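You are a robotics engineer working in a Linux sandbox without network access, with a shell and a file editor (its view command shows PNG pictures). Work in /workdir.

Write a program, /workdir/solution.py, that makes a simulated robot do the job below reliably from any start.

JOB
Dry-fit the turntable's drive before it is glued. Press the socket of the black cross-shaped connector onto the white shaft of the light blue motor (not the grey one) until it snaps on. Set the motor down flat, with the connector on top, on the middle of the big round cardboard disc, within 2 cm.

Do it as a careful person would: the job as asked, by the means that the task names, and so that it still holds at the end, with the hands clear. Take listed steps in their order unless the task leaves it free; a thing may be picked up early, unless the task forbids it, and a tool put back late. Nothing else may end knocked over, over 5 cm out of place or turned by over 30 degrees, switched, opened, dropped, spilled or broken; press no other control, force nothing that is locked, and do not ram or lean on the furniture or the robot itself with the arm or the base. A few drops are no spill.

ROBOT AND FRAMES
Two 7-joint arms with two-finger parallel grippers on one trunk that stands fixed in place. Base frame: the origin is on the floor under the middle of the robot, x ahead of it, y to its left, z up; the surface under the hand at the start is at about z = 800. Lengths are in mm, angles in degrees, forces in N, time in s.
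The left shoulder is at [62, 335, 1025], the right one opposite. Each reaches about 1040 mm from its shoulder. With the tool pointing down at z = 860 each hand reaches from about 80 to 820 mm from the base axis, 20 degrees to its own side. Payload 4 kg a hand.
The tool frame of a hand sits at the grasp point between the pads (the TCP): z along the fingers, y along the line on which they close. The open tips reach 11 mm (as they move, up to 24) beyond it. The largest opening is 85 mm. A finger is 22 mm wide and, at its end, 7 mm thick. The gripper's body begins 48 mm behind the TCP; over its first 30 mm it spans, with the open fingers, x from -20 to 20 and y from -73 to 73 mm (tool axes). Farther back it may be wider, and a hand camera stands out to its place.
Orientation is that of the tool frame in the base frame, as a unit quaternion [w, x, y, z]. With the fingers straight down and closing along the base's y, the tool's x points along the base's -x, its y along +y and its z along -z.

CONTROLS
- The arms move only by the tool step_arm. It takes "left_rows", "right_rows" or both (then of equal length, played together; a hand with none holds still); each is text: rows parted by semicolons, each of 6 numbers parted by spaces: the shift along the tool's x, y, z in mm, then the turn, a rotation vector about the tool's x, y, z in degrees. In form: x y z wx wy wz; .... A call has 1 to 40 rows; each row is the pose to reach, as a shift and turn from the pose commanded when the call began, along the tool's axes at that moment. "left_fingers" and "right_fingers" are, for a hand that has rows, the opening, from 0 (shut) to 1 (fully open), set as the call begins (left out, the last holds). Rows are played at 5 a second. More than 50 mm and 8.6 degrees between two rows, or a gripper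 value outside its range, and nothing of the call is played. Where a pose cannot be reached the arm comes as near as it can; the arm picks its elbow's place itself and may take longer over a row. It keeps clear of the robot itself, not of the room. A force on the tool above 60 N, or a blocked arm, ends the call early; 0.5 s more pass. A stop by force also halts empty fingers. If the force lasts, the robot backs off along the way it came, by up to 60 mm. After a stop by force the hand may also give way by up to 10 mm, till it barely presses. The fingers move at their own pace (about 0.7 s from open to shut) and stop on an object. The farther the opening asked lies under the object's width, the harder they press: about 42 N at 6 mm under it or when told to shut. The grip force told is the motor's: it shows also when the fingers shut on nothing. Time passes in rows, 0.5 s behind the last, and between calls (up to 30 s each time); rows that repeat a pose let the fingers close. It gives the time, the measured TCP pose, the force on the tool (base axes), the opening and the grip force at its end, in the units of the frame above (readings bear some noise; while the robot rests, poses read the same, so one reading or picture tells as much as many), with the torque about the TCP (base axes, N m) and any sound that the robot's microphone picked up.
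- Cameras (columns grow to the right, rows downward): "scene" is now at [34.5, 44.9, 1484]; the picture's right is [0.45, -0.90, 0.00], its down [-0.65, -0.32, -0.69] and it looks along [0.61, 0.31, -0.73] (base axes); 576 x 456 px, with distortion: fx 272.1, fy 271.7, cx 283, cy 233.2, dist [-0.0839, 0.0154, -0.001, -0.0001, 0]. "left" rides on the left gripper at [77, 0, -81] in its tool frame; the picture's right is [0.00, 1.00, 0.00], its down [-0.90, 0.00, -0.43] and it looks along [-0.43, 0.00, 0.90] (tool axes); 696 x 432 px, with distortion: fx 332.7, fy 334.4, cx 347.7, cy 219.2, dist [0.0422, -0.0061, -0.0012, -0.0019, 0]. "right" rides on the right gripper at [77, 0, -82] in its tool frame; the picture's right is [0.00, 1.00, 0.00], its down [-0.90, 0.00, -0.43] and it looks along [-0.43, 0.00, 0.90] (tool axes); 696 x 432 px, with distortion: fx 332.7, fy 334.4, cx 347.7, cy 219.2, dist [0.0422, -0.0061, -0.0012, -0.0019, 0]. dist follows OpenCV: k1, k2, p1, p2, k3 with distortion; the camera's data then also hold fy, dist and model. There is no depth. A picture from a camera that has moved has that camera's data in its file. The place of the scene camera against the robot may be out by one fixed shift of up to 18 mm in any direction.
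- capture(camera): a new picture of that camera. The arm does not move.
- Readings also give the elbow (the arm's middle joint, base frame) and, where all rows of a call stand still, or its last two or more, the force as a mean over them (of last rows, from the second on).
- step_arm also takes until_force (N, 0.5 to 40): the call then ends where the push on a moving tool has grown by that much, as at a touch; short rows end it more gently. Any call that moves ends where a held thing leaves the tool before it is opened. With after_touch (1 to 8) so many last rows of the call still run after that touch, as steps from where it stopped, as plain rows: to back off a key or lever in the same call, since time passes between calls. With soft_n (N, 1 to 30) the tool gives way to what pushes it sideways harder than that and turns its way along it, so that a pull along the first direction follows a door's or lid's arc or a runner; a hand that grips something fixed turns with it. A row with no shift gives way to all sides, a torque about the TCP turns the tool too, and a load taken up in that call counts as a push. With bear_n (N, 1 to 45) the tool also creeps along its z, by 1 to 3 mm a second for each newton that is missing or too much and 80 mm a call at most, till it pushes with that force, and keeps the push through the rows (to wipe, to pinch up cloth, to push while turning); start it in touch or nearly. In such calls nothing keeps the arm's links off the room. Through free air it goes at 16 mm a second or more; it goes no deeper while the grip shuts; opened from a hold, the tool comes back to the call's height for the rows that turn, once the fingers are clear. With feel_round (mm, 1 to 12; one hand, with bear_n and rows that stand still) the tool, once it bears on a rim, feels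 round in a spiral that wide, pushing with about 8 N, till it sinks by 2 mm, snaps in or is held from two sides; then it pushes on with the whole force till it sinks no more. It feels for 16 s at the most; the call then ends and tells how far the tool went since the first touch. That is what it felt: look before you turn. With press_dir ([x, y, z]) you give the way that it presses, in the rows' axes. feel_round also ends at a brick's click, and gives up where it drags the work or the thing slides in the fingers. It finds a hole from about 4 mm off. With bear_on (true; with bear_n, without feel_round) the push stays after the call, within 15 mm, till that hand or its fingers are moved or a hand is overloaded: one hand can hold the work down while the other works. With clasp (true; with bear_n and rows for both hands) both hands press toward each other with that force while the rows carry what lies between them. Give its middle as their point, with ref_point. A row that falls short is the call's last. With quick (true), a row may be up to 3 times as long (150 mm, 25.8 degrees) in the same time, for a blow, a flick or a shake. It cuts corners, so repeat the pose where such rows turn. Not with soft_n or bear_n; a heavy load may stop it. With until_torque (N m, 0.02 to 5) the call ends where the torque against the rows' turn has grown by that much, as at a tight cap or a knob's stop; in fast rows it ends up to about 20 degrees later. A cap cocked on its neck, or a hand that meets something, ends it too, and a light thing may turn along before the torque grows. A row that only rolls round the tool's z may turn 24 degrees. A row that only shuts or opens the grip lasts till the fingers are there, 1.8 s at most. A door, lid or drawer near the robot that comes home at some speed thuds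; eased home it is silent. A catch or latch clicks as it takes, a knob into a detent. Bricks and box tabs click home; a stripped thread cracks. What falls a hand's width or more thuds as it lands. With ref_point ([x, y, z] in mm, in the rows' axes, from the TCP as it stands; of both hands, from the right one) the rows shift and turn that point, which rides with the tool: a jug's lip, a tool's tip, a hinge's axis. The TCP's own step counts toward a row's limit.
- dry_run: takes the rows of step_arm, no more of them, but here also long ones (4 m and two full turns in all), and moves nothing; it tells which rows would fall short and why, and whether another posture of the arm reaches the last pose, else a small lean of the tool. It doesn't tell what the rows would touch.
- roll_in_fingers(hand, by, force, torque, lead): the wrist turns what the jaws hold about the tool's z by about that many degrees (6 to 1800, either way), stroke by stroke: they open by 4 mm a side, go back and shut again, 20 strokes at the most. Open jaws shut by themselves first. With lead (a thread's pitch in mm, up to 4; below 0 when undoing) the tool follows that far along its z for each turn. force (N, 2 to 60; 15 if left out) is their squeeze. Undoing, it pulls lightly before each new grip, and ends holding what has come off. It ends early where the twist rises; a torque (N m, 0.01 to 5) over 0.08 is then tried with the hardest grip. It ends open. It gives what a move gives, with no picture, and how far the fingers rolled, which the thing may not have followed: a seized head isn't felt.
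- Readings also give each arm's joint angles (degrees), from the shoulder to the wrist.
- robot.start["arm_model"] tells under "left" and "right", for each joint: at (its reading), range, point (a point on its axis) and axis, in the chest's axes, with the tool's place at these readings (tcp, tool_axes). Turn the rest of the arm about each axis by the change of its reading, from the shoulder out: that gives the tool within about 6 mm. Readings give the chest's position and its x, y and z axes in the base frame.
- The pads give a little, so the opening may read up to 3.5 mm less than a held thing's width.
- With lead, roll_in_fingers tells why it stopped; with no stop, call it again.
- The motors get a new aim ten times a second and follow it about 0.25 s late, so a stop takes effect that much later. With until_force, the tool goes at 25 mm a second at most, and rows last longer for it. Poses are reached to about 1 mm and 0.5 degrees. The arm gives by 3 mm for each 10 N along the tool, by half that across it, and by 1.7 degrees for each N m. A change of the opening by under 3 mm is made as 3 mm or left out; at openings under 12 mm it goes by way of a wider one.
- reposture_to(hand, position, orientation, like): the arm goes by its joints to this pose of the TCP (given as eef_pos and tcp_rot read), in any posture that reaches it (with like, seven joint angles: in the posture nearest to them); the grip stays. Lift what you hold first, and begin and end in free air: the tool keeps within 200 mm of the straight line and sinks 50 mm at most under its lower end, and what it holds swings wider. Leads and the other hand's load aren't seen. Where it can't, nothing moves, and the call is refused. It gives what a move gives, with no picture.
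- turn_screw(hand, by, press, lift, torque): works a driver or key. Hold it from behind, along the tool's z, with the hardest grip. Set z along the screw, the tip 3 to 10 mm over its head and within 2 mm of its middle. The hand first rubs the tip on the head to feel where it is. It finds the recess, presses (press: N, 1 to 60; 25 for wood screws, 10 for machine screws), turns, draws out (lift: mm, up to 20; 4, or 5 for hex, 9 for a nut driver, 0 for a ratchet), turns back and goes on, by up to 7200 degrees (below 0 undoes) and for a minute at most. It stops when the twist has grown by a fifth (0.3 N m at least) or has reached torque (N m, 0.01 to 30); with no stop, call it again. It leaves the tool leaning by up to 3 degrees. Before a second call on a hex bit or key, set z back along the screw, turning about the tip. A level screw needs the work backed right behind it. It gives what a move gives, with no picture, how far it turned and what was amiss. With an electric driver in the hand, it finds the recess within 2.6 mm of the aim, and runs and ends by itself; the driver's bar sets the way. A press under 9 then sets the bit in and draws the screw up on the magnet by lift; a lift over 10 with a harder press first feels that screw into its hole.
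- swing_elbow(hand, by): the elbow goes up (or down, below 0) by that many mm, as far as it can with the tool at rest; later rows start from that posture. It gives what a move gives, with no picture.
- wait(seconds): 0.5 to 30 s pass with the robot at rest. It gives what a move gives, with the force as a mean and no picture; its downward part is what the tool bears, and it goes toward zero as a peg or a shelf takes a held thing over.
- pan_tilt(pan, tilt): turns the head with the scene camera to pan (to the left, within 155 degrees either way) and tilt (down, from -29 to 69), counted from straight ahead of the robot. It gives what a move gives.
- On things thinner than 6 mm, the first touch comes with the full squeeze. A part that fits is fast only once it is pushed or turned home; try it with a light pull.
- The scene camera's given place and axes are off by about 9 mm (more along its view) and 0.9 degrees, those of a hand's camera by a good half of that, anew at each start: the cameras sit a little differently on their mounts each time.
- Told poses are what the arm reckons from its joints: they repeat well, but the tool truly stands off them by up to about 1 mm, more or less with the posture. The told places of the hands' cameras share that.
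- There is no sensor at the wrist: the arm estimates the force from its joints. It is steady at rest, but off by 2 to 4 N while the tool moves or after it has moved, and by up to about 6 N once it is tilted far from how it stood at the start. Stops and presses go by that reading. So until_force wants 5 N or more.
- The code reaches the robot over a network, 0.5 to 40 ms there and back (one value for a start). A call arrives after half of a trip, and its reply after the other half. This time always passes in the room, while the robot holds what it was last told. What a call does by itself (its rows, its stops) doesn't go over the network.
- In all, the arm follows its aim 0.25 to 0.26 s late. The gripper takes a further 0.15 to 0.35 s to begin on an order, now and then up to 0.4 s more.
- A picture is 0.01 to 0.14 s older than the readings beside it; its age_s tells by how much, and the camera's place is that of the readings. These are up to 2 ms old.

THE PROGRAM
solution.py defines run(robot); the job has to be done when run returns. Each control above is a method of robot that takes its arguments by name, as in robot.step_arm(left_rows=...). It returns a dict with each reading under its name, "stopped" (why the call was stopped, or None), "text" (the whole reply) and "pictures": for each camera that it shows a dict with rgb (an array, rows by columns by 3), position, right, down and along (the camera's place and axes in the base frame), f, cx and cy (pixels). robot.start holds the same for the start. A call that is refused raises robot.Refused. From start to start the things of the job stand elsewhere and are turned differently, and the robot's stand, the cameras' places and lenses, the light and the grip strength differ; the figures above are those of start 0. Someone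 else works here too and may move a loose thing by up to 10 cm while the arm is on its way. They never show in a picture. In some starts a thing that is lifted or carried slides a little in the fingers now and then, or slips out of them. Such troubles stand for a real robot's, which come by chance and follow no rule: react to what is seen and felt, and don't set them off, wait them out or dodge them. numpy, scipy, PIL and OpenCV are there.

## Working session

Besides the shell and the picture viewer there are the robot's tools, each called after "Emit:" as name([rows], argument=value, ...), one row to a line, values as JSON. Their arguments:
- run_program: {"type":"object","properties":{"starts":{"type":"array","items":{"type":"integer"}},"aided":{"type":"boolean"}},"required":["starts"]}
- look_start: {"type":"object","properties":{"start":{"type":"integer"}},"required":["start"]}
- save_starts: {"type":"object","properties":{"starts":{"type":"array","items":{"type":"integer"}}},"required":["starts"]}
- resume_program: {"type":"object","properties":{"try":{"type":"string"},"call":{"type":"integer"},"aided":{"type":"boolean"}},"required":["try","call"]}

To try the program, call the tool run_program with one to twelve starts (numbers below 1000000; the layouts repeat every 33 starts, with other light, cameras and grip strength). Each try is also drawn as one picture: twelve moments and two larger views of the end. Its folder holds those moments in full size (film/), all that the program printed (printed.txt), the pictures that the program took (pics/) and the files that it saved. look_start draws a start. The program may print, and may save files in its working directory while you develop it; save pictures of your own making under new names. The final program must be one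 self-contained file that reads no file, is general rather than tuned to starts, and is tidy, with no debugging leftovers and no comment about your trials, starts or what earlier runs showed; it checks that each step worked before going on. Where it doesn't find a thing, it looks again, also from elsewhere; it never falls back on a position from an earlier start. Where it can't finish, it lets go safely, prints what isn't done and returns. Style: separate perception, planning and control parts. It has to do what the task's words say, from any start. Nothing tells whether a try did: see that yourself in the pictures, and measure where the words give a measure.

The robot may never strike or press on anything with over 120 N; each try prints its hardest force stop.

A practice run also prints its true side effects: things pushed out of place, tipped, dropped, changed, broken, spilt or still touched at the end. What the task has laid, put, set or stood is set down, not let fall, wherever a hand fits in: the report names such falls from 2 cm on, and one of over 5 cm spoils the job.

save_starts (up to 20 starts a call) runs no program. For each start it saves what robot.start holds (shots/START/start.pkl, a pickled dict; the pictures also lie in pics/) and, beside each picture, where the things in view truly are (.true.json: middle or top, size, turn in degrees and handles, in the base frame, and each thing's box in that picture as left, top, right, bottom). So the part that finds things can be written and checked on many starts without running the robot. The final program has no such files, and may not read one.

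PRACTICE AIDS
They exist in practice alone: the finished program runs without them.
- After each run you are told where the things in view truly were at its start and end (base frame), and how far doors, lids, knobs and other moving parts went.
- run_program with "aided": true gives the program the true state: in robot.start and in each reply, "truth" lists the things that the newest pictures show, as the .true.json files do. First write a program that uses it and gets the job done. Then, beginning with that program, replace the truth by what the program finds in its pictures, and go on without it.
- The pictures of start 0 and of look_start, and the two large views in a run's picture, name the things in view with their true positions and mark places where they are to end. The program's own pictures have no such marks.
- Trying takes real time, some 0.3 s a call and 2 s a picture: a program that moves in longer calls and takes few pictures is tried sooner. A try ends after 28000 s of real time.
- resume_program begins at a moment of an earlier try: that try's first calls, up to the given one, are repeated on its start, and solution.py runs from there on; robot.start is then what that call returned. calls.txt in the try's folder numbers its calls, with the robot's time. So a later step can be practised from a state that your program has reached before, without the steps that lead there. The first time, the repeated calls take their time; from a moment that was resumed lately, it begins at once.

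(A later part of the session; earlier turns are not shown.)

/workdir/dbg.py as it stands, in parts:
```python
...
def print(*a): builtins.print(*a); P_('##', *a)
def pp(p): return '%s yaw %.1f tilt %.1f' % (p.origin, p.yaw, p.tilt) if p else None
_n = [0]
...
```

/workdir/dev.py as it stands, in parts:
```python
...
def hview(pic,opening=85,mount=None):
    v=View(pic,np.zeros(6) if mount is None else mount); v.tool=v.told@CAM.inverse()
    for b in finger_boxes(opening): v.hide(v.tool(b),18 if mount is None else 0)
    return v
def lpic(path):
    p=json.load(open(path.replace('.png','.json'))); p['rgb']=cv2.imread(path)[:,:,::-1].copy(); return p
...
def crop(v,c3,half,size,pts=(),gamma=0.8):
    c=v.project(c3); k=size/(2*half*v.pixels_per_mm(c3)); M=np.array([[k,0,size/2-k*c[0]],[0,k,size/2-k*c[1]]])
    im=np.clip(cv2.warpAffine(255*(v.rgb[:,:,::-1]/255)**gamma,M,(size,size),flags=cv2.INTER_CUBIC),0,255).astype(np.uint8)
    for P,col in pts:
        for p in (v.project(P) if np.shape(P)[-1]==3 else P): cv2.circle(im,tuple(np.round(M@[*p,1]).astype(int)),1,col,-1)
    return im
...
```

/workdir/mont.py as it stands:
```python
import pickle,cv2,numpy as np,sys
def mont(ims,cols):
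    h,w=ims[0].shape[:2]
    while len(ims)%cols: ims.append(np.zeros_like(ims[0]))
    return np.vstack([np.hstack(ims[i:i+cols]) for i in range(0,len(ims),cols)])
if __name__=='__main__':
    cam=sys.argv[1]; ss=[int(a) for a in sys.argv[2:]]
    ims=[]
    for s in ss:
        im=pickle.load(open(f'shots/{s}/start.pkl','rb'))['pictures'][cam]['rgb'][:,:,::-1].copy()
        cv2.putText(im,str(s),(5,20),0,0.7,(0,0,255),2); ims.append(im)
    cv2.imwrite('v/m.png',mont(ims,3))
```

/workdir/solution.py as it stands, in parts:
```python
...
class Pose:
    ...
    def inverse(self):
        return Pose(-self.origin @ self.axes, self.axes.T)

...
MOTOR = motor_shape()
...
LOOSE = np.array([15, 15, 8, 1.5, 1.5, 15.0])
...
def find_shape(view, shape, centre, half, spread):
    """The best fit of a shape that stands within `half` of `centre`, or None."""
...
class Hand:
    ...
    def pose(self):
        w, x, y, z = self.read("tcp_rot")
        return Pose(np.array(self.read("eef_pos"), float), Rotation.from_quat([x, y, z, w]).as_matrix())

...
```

Emit:
run_program(starts=[59,60,61,62,63,64,65,66,67,68,69,70])

```text
start 59: the program ran to its end; ended at 142 s after 116 calls; force stops 0; side effects: none; picture: runs/032_start59/film.png
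truly, at the start (base frame, mm): blue motor shaft middle [470.0, 340.0, 830.0], turned to 0.0 degrees (shut 0.0, open 360.0); blue turntable motor middle [452.0, 352.0, 812.0], turned 147.0 degrees; cardboard disc middle top [800.0, 50.0, 804.0], turned -90.0 degrees; black cross connector middle [546.0, -48.0, 807.0], turned -90.0 degrees; big cardboard offcut middle [695.0, 369.0, 802.0], turned -88.0 degrees; super glue tube middle [699.0, -248.0, 805.0], turned 118.0 degrees; super glue tube cap middle [726.0, -234.0, 806.0], turned 118.0 degrees; right turn button middle [812.0, 509.0, 835.0], turned to -0.0 degrees (shut 0.0, open 90.0); left turn button middle [812.0, 591.0, 835.0], turned to 0.0 degrees (shut 0.0, open 90.0)
truly, at the end (base frame, mm): blue turntable motor middle [792.0, 55.0, 816.0], turned 139.0 degrees; cardboard disc middle top [800.0, 50.0, 804.0], turned -90.0 degrees; small cardboard offcut middle [691.0, -509.0, 802.0], turned 1.0 degrees; big cardboard offcut middle [695.0, 369.0, 802.0], turned -88.0 degrees; pencil middle [725.0, -375.0, 804.0], turned -76.0 degrees; motor lead connector middle [715.0, 666.0, 805.0], turned -32.0 degrees; glue stick in the gun middle [801.0, -613.0, 913.0], slid to 0.0 (shut 0.0, open 72.0); glue gun cord middle [699.0, -720.0, 810.0]
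truly, parts that move: blue motor shaft turns from 0 (shut) to 360 (open) degrees: 0 at the start, 0 to 0 on the way, -0 at the end; right turn button turns from 0 (shut) to 90 (open) degrees: -0 at the start, -0 to -0 on the way, -0 at the end; left turn button turns from 0 (shut) to 90 (open) degrees: 0 at the start, 0 to 0 on the way, 0 at the end; glue stick in the gun slides from 0 (shut) to 72 (open) mm: 0 at the start, 0 to 0 on the way, 0 at the end; dial turns from 0 (shut) to 355 (open) degrees: 0 at the start, 0 to 0 on the way, 0 at the end; grey motor shaft turns from 0 (shut) to 360 (open) degrees: 0 at the start, 0 to 0 on the way, 0 at the end
Done: the connector is snapped on and the motor stands on the disc's middle.

start 60: the program ran to its end; ended at 145 s after 110 calls; force stops 0; side effects: none; picture: runs/032_start60/film.png
truly, at the start (base frame, mm): blue motor shaft middle [568.0, 216.0, 830.0], turned to 0.0 degrees (shut 0.0, open 360.0); blue turntable motor middle [548.0, 225.0, 812.0], turned 154.0 degrees; cardboard disc middle top [850.0, 50.0, 804.0], turned -90.0 degrees; black cross connector middle [596.0, -48.0, 807.0], turned -90.0 degrees; big cardboard offcut middle [745.0, 369.0, 802.0], turned -88.0 degrees; super glue tube middle [749.0, -248.0, 805.0], turned 118.0 degrees; super glue tube cap middle [776.0, -234.0, 806.0], turned 118.0 degrees
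truly, at the end (base frame, mm): blue turntable motor middle [842.0, 53.0, 816.0], turned 160.0 degrees; cardboard disc middle top [850.0, 50.0, 804.0], turned -90.0 degrees; small cardboard offcut middle [741.0, -509.0, 802.0], turned 1.0 degrees; big cardboard offcut middle [745.0, 369.0, 802.0], turned -88.0 degrees
truly, parts that move: blue motor shaft turns from 0 (shut) to 360 (open) degrees: 0 at the start, 0 to 0 on the way, 0 at the end; right turn button turns from 0 (shut) to 90 (open) degrees: -0 at the start, -0 to -0 on the way, -0 at the end; dial turns from 0 (shut) to 355 (open) degrees: 0 at the start, 0 to 0 on the way, 0 at the end; grey motor shaft turns from 0 (shut) to 360 (open) degrees: 0 at the start, 0 to 0 on the way, 0 at the end
Done: the connector is snapped on and the motor stands on the disc's middle.

start 61: the program ran to its end; ended at 144 s after 114 calls; force stops 0; side effects: none; picture: runs/032_start61/film.png
truly, at the start (base frame, mm): blue motor shaft middle [488.0, -5.0, 830.0], turned to 0.0 degrees (shut 0.0, open 360.0); blue turntable motor middle [466.0, -8.0, 812.0], turned -173.0 degrees; cardboard disc middle top [800.0, 0.0, 804.0], turned -90.0 degrees; black cross connector middle [546.0, -98.0, 807.0], turned -90.0 degrees; super glue tube middle [699.0, -298.0, 805.0], turned 118.0 degrees; super glue tube cap middle [726.0, -284.0, 806.0], turned 118.0 degrees; pencil middle [725.0, -425.0, 804.0], turned -76.0 degrees; big cardboard offcut middle [695.0, 319.0, 802.0], turned -88.0 degrees; middle black plastic scrap middle [835.0, -288.0, 801.0], turned -115.0 degrees; small cardboard offcut middle [691.0, -559.0, 802.0], turned 1.0 degrees
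truly, at the end (base frame, mm): blue motor shaft middle [813.0, 2.0, 834.0], turned to -0.0 degrees (shut 0.0, open 360.0); blue turntable motor middle [791.0, 0.0, 816.0], turned -175.0 degrees; cardboard disc middle top [800.0, 0.0, 804.0], turned -90.0 degrees; small cardboard offcut middle [691.0, -559.0, 802.0], turned 1.0 degrees; big cardboard offcut middle [695.0, 319.0, 802.0], turned -88.0 degrees; pencil middle [725.0, -425.0, 804.0], turned -76.0 degrees; motor lead connector middle [715.0, 616.0, 805.0], turned -32.0 degrees; super glue tube middle [699.0, -298.0, 805.0], turned 118.0 degrees
truly, parts that move: blue motor shaft turns from 0 (shut) to 360 (open) degrees: 0 at the start, 0 to 0 on the way, -0 at the end; dial turns from 0 (shut) to 355 (open) degrees: 0 at the start, 0 to 0 on the way, 0 at the end
Done: the connector is snapped on and the motor stands on the disc's middle.

start 62: the program ran to its end; ended at 189 s after 130 calls; force stops 0; side effects: none; picture: runs/032_start62/film.png
truly, at the start (base frame, mm): blue motor shaft middle [479.0, 88.0, 830.0], turned to 0.0 degrees (shut 0.0, open 360.0); blue turntable motor middle [491.0, 106.0, 812.0], turned 56.0 degrees; cardboard disc middle top [750.0, 50.0, 804.0], turned -90.0 degrees; black cross connector middle [496.0, -48.0, 807.0], turned -90.0 degrees; big cardboard offcut middle [645.0, 369.0, 802.0], turned -88.0 degrees; super glue tube middle [649.0, -248.0, 805.0], turned 118.0 degrees; super glue tube cap middle [676.0, -234.0, 806.0], turned 118.0 degrees; pencil middle [675.0, -375.0, 804.0], turned -76.0 degrees; cardboard disc middle [749.0, 51.0, 804.0], turned -90.0 degrees; middle black plastic scrap middle [785.0, -238.0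, 801.0], turned -115.0 degrees
truly, at the end (base frame, mm): blue turntable motor middle [742.0, 54.0, 816.0], turned 158.0 degrees; cardboard disc middle top [750.0, 50.0, 804.0], turned -90.0 degrees; small cardboard offcut middle [642.0, -509.0, 802.0], turned 1.0 degrees; big cardboard offcut middle [645.0, 369.0, 802.0], turned -88.0 degrees; pencil middle [675.0, -375.0, 804.0], turned -76.0 degrees; glue stick in the gun middle [751.0, -612.0, 913.0], slid to 0.0 (shut 0.0, open 72.0); motor lead connector middle [665.0, 666.0, 805.0], turned -32.0 degrees; glue gun cord middle [649.0, -719.0, 810.0]; super glue tube middle [649.0, -248.0, 805.0], turned 118.0 degrees; left turn button middle [762.0, 591.0, 835.0], turned to 0.0 degrees (shut 0.0, open 90.0)
truly, parts that move: blue motor shaft turns from 0 (shut) to 360 (open) degrees: 0 at the start, 0 to 0 on the way, -0 at the end; left turn button turns from 0 (shut) to 90 (open) degrees: 0 at the start, 0 to 0 on the way, 0 at the end; glue stick in the gun slides from 0 (shut) to 72 (open) mm: 0 at the start, 0 to 0 on the way, 0 at the end; dial turns from 0 (shut) to 355 (open) degrees: 0 at the start, 0 to 0 on the way, 0 at the end; grey motor shaft turns from 0 (shut) to 360 (open) degrees: 0 at the start, 0 to 0 on the way, 0 at the end
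Looking again, because the left hand lost what it held.
Done: the connector is snapped on and the motor stands on the disc's middle.

start 63: the program ran to its end; ended at 135 s after 95 calls; force stops 0; side effects: none; picture: runs/032_start63/film.png
truly, at the start (base frame, mm): blue motor shaft middle [492.0, 296.0, 830.0], turned to 0.0 degrees (shut 0.0, open 360.0); blue turntable motor middle [470.0, 296.0, 812.0], turned -178.0 degrees; cardboard disc middle top [750.0, 0.0, 804.0], turned -90.0 degrees; black cross connector middle [496.0, -98.0, 807.0], turned -90.0 degrees; big cardboard offcut middle [645.0, 319.0, 802.0], turned -88.0 degrees; super glue tube middle [649.0, -298.0, 805.0], turned 118.0 degrees; right turn button middle [762.0, 459.0, 835.0], turned to -0.0 degrees (shut 0.0, open 90.0); cardboard disc middle [749.0, 0.0, 804.0], turned -90.0 degrees
truly, at the end (base frame, mm): blue turntable motor middle [743.0, 4.0, 816.0], turned 154.0 degrees; cardboard disc middle top [751.0, 0.0, 804.0], turned -90.0 degrees; small cardboard offcut middle [641.0, -559.0, 802.0], turned 1.0 degrees; big cardboard offcut middle [645.0, 319.0, 802.0], turned -88.0 degrees; pencil middle [675.0, -425.0, 804.0], turned -76.0 degrees; motor lead connector middle [665.0, 616.0, 805.0], turned -32.0 degrees; super glue tube middle [649.0, -298.0, 805.0], turned 118.0 degrees; glue stick in the gun middle [751.0, -663.0, 913.0], slid to 0.0 (shut 0.0, open 72.0); motor lead middle [628.0, 772.0, 811.0]; glue gun cord middle [649.0, -770.0, 810.0]; plywood display base middle [780.0, 500.0, 816.0], turned 180.0 degrees
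truly, parts that move: blue motor shaft turns from 0 (shut) to 360 (open) degrees: 0 at the start, 0 to 0 on the way, 0 at the end; right turn button turns from 0 (shut) to 90 (open) degrees: -0 at the start, -0 to -0 on the way, -0 at the end; glue stick in the gun slides from 0 (shut) to 72 (open) mm: 0 at the start, 0 to 0 on the way, 0 at the end; dial turns from 0 (shut) to 355 (open) degrees: 0 at the start, 0 to 0 on the way, 0 at the end; grey motor shaft turns from 0 (shut) to 360 (open) degrees: 0 at the start, 0 to 0 on the way, 0 at the end
Done: the connector is snapped on and the motor stands on the disc's middle.

start 64: the program ran to its end; ended at 178 s after 128 calls; force stops 0; side effects: none; picture: runs/032_start64/film.png
truly, at the start (base frame, mm): blue motor shaft middle [485.0, 191.0, 830.0], turned to 0.0 degrees (shut 0.0, open 360.0); blue turntable motor middle [482.0, 169.0, 812.0], turned -100.0 degrees; cardboard disc middle top [800.0, -100.0, 804.0], turned -90.0 degrees; black cross connector middle [546.0, -198.0, 807.0], turned -90.0 degrees; big cardboard offcut middle [695.0, 219.0, 802.0], turned -88.0 degrees; super glue tube middle [699.0, -398.0, 805.0], turned 118.0 degrees; cardboard disc middle [799.0, -100.0, 804.0], turned -90.0 degrees; right turn button middle [812.0, 359.0, 835.0], turned to -0.0 degrees (shut 0.0, open 90.0); middle black plastic scrap middle [835.0, -388.0, 801.0], turned -115.0 degrees; pencil middle [725.0, -525.0, 804.0], turned -76.0 degrees; motor lead connector middle [715.0, 516.0, 805.0], turned -32.0 degrees
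truly, at the end (base frame, mm): blue turntable motor middle [792.0, -103.0, 816.0], turned -162.0 degrees; cardboard disc middle top [800.0, -100.0, 804.0], turned -90.0 degrees; super glue tube middle [699.0, -398.0, 805.0], turned 118.0 degrees; small cardboard offcut middle [691.0, -659.0, 802.0], turned 1.0 degrees; motor lead connector middle [715.0, 516.0, 805.0], turned -32.0 degrees; motor lead middle [678.0, 672.0, 811.0]; pencil middle [725.0, -525.0, 804.0], turned -76.0 degrees; big cardboard offcut middle [695.0, 219.0, 802.0], turned -88.0 degrees
truly, parts that move: blue motor shaft turns from 0 (shut) to 360 (open) degrees: 0 at the start, 0 to 0 on the way, -0 at the end; right turn button turns from 0 (shut) to 90 (open) degrees: -0 at the start, -0 to -0 on the way, -0 at the end; dial turns from 0 (shut) to 355 (open) degrees: 0 at the start, 0 to 0 on the way, 0 at the end
Done: the connector is snapped on and the motor stands on the disc's middle.

start 65: the program ran to its end; ended at 182 s after 140 calls; force stops 0; side effects: none; picture: runs/032_start65/film.png
truly, at the start (base frame, mm): blue motor shaft middle [398.0, 36.0, 830.0], turned to 0.0 degrees (shut 0.0, open 360.0); blue turntable motor middle [396.0, 57.0, 812.0], turned 96.0 degrees; cardboard disc middle top [800.0, 0.0, 804.0], turned -90.0 degrees; big cardboard offcut middle [695.0, 319.0, 802.0], turned -88.0 degrees; black cross connector middle [546.0, -98.0, 807.0], turned -90.0 degrees; super glue tube middle [699.0, -298.0, 805.0], turned 118.0 degrees; super glue tube cap middle [726.0, -284.0, 806.0], turned 118.0 degrees
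truly, at the end (base frame, mm): blue turntable motor middle [792.0, 3.0, 816.0], turned 156.0 degrees; cardboard disc middle top [801.0, -1.0, 804.0], turned -90.0 degrees; small cardboard offcut middle [691.0, -559.0, 802.0], turned 1.0 degrees; big cardboard offcut middle [695.0, 319.0, 802.0], turned -88.0 degrees; pencil middle [725.0, -425.0, 804.0], turned -76.0 degrees; motor lead connector middle [715.0, 616.0, 805.0], turned -32.0 degrees; super glue tube middle [699.0, -298.0, 805.0], turned 118.0 degrees
truly, parts that move: blue motor shaft turns from 0 (shut) to 360 (open) degrees: 0 at the start, 0 to 0 on the way, -0 at the end; dial turns from 0 (shut) to 355 (open) degrees: 0 at the start, 0 to 0 on the way, 0 at the end; grey motor shaft turns from 0 (shut) to 360 (open) degrees: 0 at the start, 0 to 0 on the way, 0 at the end
Done: the connector is snapped on and the motor stands on the disc's middle.

start 66: the program ran to its end; ended at 238 s after 169 calls; force stops 0; side effects: none; picture: runs/032_start66/film.png
truly, at the start (base frame, mm): blue motor shaft middle [516.0, 346.0, 830.0], turned to 0.0 degrees (shut 0.0, open 360.0); blue turntable motor middle [538.0, 349.0, 812.0], turned 8.0 degrees; cardboard disc middle top [850.0, 50.0, 804.0], turned -90.0 degrees; big cardboard offcut middle [745.0, 369.0, 802.0], turned -88.0 degrees; black cross connector middle [596.0, -48.0, 807.0], turned -90.0 degrees; right turn button middle [862.0, 509.0, 835.0], turned to -0.0 degrees (shut 0.0, open 90.0); motor lead connector middle [765.0, 666.0, 805.0], turned -32.0 degrees; plywood display base middle [880.0, 550.0, 816.0], turned 180.0 degrees
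truly, at the end (base frame, mm): blue turntable motor middle [840.0, 48.0, 816.0], turned -154.0 degrees; cardboard disc middle top [850.0, 50.0, 804.0], turned -90.0 degrees; small cardboard offcut middle [741.0, -509.0, 802.0], turned 1.0 degrees; big cardboard offcut middle [745.0, 369.0, 802.0], turned -88.0 degrees
truly, parts that move: blue motor shaft turns from 0 (shut) to 360 (open) degrees: 0 at the start, 0 to 0 on the way, 0 at the end; right turn button turns from 0 (shut) to 90 (open) degrees: -0 at the start, -0 to -0 on the way, -0 at the end; dial turns from 0 (shut) to 355 (open) degrees: 0 at the start, 0 to 0 on the way, 0 at the end; grey motor shaft turns from 0 (shut) to 360 (open) degrees: 0 at the start, 0 to 0 on the way, 0 at the end
Looking again, because the left hand lost what it held.
Done: the connector is snapped on and the motor stands on the disc's middle.

start 67: the program ran to its end; ended at 142 s after 114 calls; force stops 0; side effects: none; picture: runs/032_start67/film.png
truly, at the start (base frame, mm): blue motor shaft middle [441.0, 258.0, 830.0], turned to 0.0 degrees (shut 0.0, open 360.0); blue turntable motor middle [421.0, 250.0, 812.0], turned -160.0 degrees; cardboard disc middle top [800.0, 50.0, 804.0], turned -90.0 degrees; black cross connector middle [546.0, -48.0, 807.0], turned -90.0 degrees; big cardboard offcut middle [695.0, 369.0, 802.0], turned -88.0 degrees; super glue tube middle [699.0, -248.0, 805.0], turned 118.0 degrees; super glue tube cap middle [726.0, -234.0, 806.0], turned 118.0 degrees
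truly, at the end (base frame, mm): blue turntable motor middle [790.0, 51.0, 816.0], turned 159.0 degrees; cardboard disc middle top [801.0, 49.0, 804.0], turned -90.0 degrees; small cardboard offcut middle [691.0, -509.0, 802.0], turned 1.0 degrees; big cardboard offcut middle [695.0, 369.0, 802.0], turned -88.0 degrees; pencil middle [725.0, -375.0, 804.0], turned -76.0 degrees; motor lead connector middle [715.0, 666.0, 805.0], turned -32.0 degrees; glue stick in the gun middle [801.0, -613.0, 913.0], slid to 0.0 (shut 0.0, open 72.0); glue gun cord middle [699.0, -720.0, 810.0]
truly, parts that move: blue motor shaft turns from 0 (shut) to 360 (open) degrees: 0 at the start, 0 to 0 on the way, 0 at the end; glue stick in the gun slides from 0 (shut) to 72 (open) mm: 0 at the start, 0 to 0 on the way, 0 at the end; dial turns from 0 (shut) to 355 (open) degrees: 0 at the start, 0 to 0 on the way, 0 at the end; grey motor shaft turns from 0 (shut) to 360 (open) degrees: 0 at the start, 0 to 0 on the way, 0 at the end
Done: the connector is snapped on and the motor stands on the disc's middle.

start 68: the program ran to its end; ended at 172 s after 127 calls; force stops 0; side effects: none; picture: runs/032_start68/film.png
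truly, at the start (base frame, mm): blue motor shaft middle [445.0, 48.0, 830.0], turned to 0.0 degrees (shut 0.0, open 360.0); blue turntable motor middle [458.0, 66.0, 812.0], turned 54.0 degrees; cardboard disc middle top [800.0, 0.0, 804.0], turned -90.0 degrees; black cross connector middle [546.0, -98.0, 807.0], turned -90.0 degrees; super glue tube middle [699.0, -298.0, 805.0], turned 118.0 degrees; big cardboard offcut middle [695.0, 319.0, 802.0], turned -88.0 degrees; super glue tube cap middle [726.0, -284.0, 806.0], turned 118.0 degrees
truly, at the end (base frame, mm): blue motor shaft middle [809.0, 10.0, 834.0], turned to 0.0 degrees (shut 0.0, open 360.0); blue turntable motor middle [794.0, -5.0, 816.0], turned -136.0 degrees; cardboard disc middle top [800.0, 0.0, 804.0], turned -90.0 degrees; small cardboard offcut middle [691.0, -559.0, 802.0], turned 1.0 degrees; big cardboard offcut middle [695.0, 319.0, 802.0], turned -88.0 degrees; pencil middle [725.0, -425.0, 804.0], turned -76.0 degrees; motor lead connector middle [715.0, 616.0, 805.0], turned -32.0 degrees; super glue tube middle [699.0, -298.0, 805.0], turned 118.0 degrees
truly, parts that move: blue motor shaft turns from 0 (shut) to 360 (open) degrees: 0 at the start, 0 to 0 on the way, 0 at the end; dial turns from 0 (shut) to 355 (open) degrees: 0 at the start, 0 to 0 on the way, 0 at the end; multimeter dial turns from -48 (shut) to 48 (open) degrees: -48 at the start, -48 to -48 on the way, -48 at the end
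Looking again, because the motor is not where it was.
Done: the connector is snapped on and the motor stands on the disc's middle.

start 69: the program ran to its end; ended at 159 s after 128 calls; force stops 0; side effects: none; picture: runs/032_start69/film.png
truly, at the start (base frame, mm): blue motor shaft middle [528.0, 43.0, 830.0], turned to 0.0 degrees (shut 0.0, open 360.0); blue turntable motor middle [507.0, 38.0, 812.0], turned -167.0 degrees; cardboard disc middle top [800.0, -50.0, 804.0], turned -90.0 degrees; black cross connector middle [546.0, -148.0, 807.0], turned -90.0 degrees; big cardboard offcut middle [695.0, 269.0, 802.0], turned -88.0 degrees; super glue tube middle [699.0, -348.0, 805.0], turned 118.0 degrees; super glue tube cap middle [726.0, -334.0, 806.0], turned 118.0 degrees; pencil middle [725.0, -475.0, 804.0], turned -76.0 degrees; cardboard disc middle [799.0, -50.0, 804.0], turned -90.0 degrees; middle black plastic scrap middle [835.0, -338.0, 801.0], turned -115.0 degrees
truly, at the end (base frame, mm): blue motor shaft middle [816.0, -45.0, 834.0], turned to -0.0 degrees (shut 0.0, open 360.0); blue turntable motor middle [795.0, -52.0, 816.0], turned -160.0 degrees; cardboard disc middle top [800.0, -50.0, 804.0], turned -90.0 degrees; small cardboard offcut middle [691.0, -609.0, 802.0], turned 1.0 degrees; big cardboard offcut middle [695.0, 269.0, 802.0], turned -88.0 degrees; motor lead connector middle [715.0, 566.0, 805.0], turned -32.0 degrees; pencil middle [725.0, -475.0, 804.0], turned -76.0 degrees; super glue tube middle [699.0, -348.0, 805.0], turned 118.0 degrees; motor lead middle [678.0, 722.0, 811.0]
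truly, parts that move: blue motor shaft turns from 0 (shut) to 360 (open) degrees: 0 at the start, 0 to 0 on the way, -0 at the end; dial turns from 0 (shut) to 355 (open) degrees: 0 at the start, 0 to 0 on the way, 0 at the end
The motor has slid in the fingers: taking it anew.
Done: the connector is snapped on and the motor stands on the disc's middle.

start 70: the program ran to its end; ended at 216 s after 155 calls; force stops 0; side effects: none; picture: runs/032_start70/film.png
truly, at the start (base frame, mm): blue motor shaft middle [494.0, 151.0, 830.0], turned to 0.0 degrees (shut 0.0, open 360.0); blue turntable motor middle [513.0, 162.0, 812.0], turned 29.0 degrees; cardboard disc middle top [800.0, -50.0, 804.0], turned -90.0 degrees; black cross connector middle [546.0, -148.0, 807.0], turned -90.0 degrees; big cardboard offcut middle [695.0, 269.0, 802.0], turned -88.0 degrees; super glue tube middle [699.0, -348.0, 805.0], turned 118.0 degrees; super glue tube cap middle [726.0, -334.0, 806.0], turned 118.0 degrees; right turn button middle [812.0, 409.0, 835.0], turned to -0.0 degrees (shut 0.0, open 90.0)
truly, at the end (base frame, mm): blue turntable motor middle [794.0, -47.0, 816.0], turned 152.0 degrees; cardboard disc middle top [800.0, -50.0, 804.0], turned -90.0 degrees; small cardboard offcut middle [691.0, -609.0, 802.0], turned 1.0 degrees; big cardboard offcut middle [695.0, 269.0, 802.0], turned -88.0 degrees; motor lead connector middle [715.0, 566.0, 805.0], turned -32.0 degrees; pencil middle [725.0, -475.0, 804.0], turned -76.0 degrees; super glue tube middle [699.0, -348.0, 805.0], turned 118.0 degrees; motor lead middle [678.0, 722.0, 811.0]
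truly, parts that move: blue motor shaft turns from 0 (shut) to 360 (open) degrees: 0 at the start, 0 to 0 on the way, 0 at the end; right turn button turns from 0 (shut) to 90 (open) degrees: -0 at the start, -0 to -0 on the way, -0 at the end; dial turns from 0 (shut) to 355 (open) degrees: 0 at the start, 0 to 0 on the way, 0 at the end; grey motor shaft turns from 0 (shut) to 360 (open) degrees: 0 at the start, 0 to 0 on the way, 0 at the end
Done: the connector is snapped on and the motor stands on the disc's middle.
```

```bash
cd /workdir; md5sum solution.py; ls runs/032_start62; grep -c -i snap runs/032_start*/calls.txt | tr '\n' ' '; sed -n '95,97p' runs/032_start62/calls.txt | cut -c1-160; export OMP_NUM_THREADS=1; cat > t16.py <<'EOF'
from dev import *
D={59:(800,50),60:(850,50),61:(800,0),62:(750,50),63:(750,0),64:(800,-100),65:(800,0),66:(850,50),67:(800,50),68:(800,0),69:(800,-50),70:(800,-50)}
ims=[]
for s,d in D.items():
    v=hview(lpic(sorted(glob.glob(f'runs/032_start{s}/pics/*.png'))[-1])); f=find_shape(v,MOTOR,np.array([*d,804.]),60,LOOSE)
    r=f.pose.inverse()@f.rider; print(s,'tilt %.1f'%f.pose.tilt,'rider',r.origin.round(1),'yaw %.0f tilt %.1f'%(r.yaw,r.tilt))
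    im=crop(v,f.pose([0,0,22]),62,250); cv2.putText(im,str(s),(4,18),0,.6,(0,0,255),2); ims.append(im)
cv2.imwrite('v/m.png',mont(ims,6))
EOF
python t16.py
```

```text
206eebc2c0ef02a01e84c94b56090fcd  solution.py
calls.txt
film
film.png
pics
printed.txt
solution.py
runs/032_start59/calls.txt:0 runs/032_start60/calls.txt:0 runs/032_start61/calls.txt:0 runs/032_start62/calls.txt:0 runs/032_start63/calls.txt:0 runs/032_start64/calls.txt:0 runs/032_start65/calls.txt:0 runs/032_start66/calls.txt:0 runs/032_start67/calls.txt:0 runs/032_start68/calls.txt:0 runs/032_start69/calls.txt:0 runs/032_start70/calls.txt:0 95 145.7 s step_arm
96 145.8 s capture
97 147.0 s step_arm
59 tilt 0.9 rider [-13.8   0.1  26.2] yaw 0 tilt 0.3
60 tilt 0.2 rider [-14.3  -0.3  23.6] yaw 1 tilt 0.7
61 tilt 0.9 rider [-13.9   0.2  24.6] yaw -0 tilt 0.6
62 tilt 0.8 rider [-13.7   0.1  25.4] yaw 0 tilt 0.1
63 tilt 0.8 rider [-13.6  -0.1  26.8] yaw 1 tilt 0.4
64 tilt 0.1 rider [-13.7   0.2  25.3] yaw 1 tilt 0.1
65 tilt 0.8 rider [-13.4  -0.   24.9] yaw -0 tilt 0.1
66 tilt 0.2 rider [-14.    0.4  26.7] yaw 0 tilt 0.3
67 tilt 0.3 rider [-13.7  -0.   25.9] yaw 1 tilt 0.5
68 tilt 0.5 rider [-13.7  -0.   25.4] yaw -3 tilt 0.1
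69 tilt 1.1 rider [-13.4   0.   24.7] yaw 0 tilt 0.7
70 tilt 0.4 rider [-13.3   0.2  27. ] yaw 0 tilt 0.3
```

View /workdir/v/m.png

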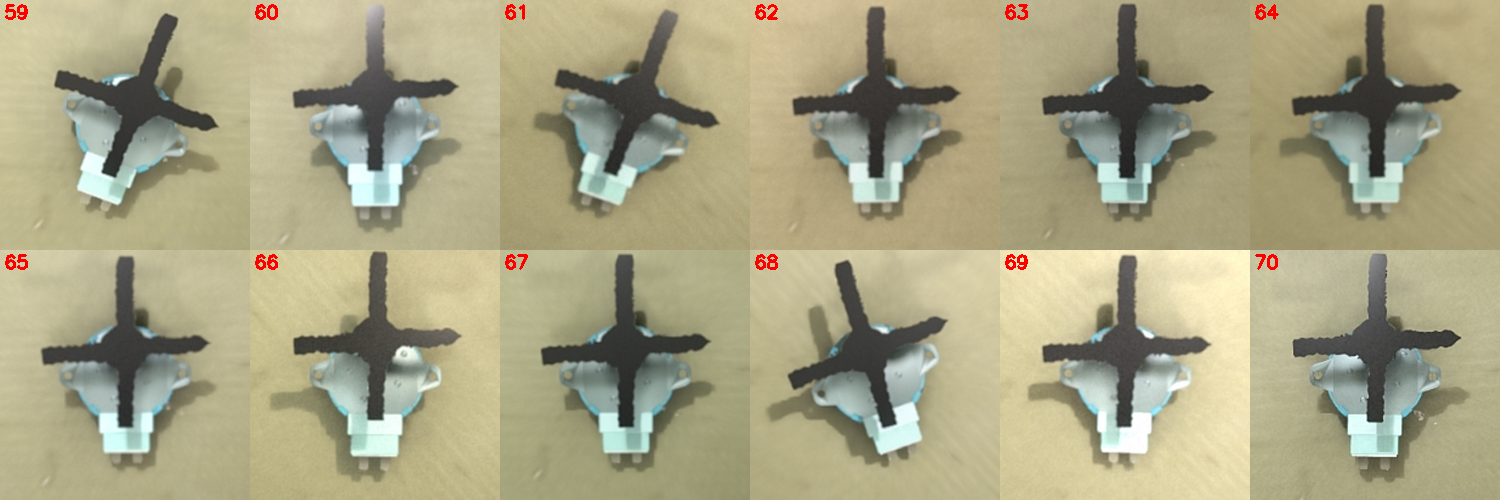

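```bash
cd /workdir; export OMP_NUM_THREADS=1; cat > t17.py <<'EOF'
from dev import *
rows=[]
for s,a,b in ((62,11,31),(66,12,32),(68,9,29)):
    fs=[f for f in sorted(glob.glob(f'runs/032_start{s}/pics/*.png')) if '/000_' not in f and 'scene' not in f][a-3:b-3]
    for f in fs:
        im=cv2.resize(cv2.imread(f)[60:,162:534],(150,150),interpolation=cv2.INTER_AREA); cv2.putText(im,f'{s}:'+f.split('/')[-1][:5],(2,12),0,.42,(0,0,255),1); rows.append(im)
cv2.imwrite('v/m.png',mont(rows,10))
EOF
python t17.py
```

```text
(no output)
```

View /workdir/v/m.png

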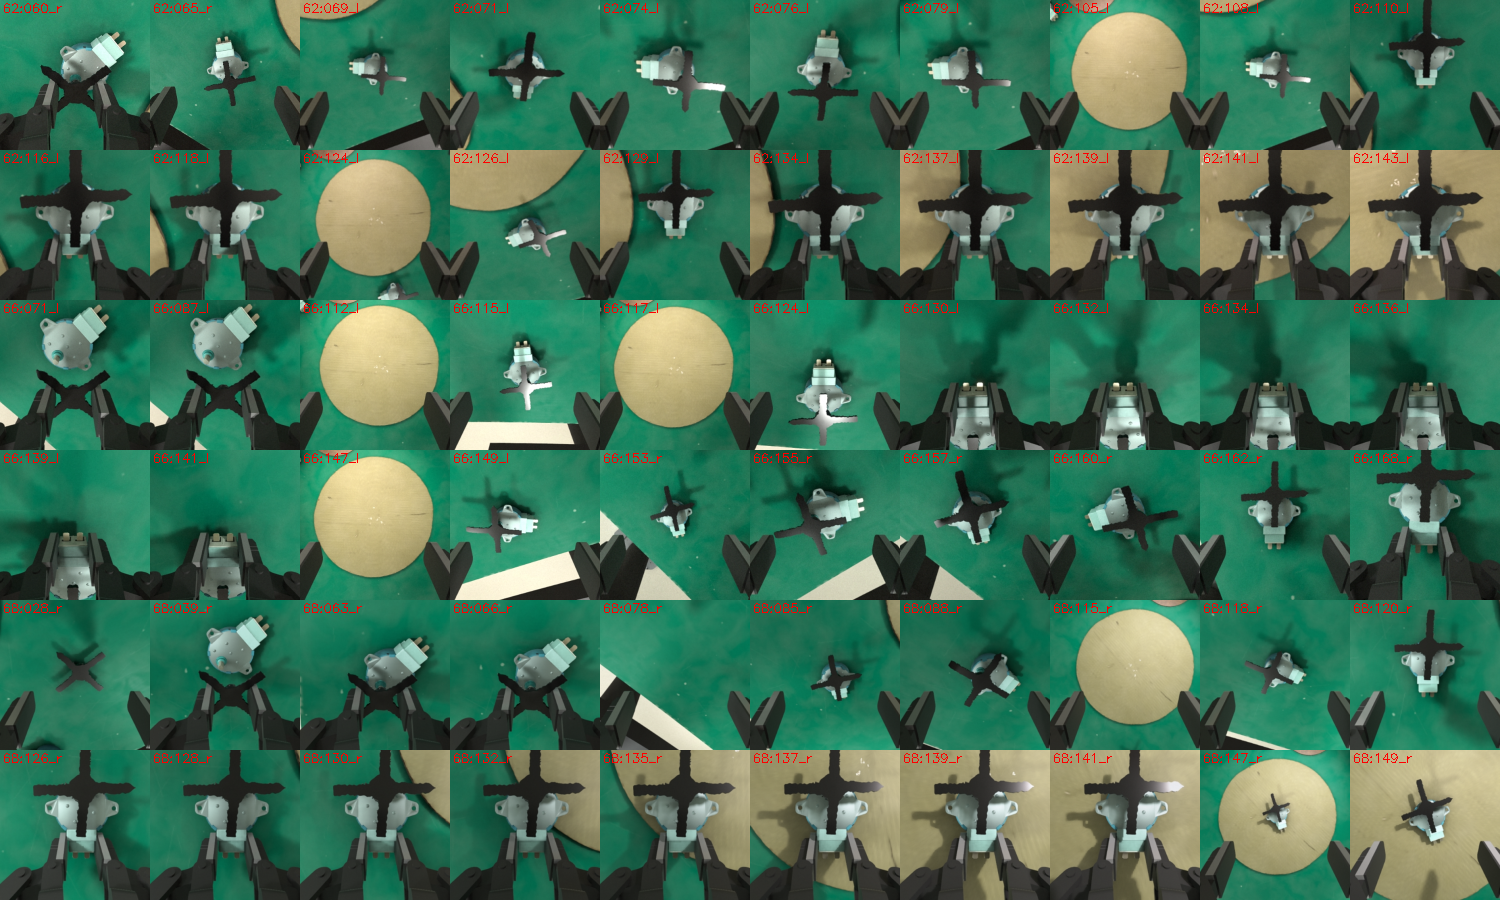

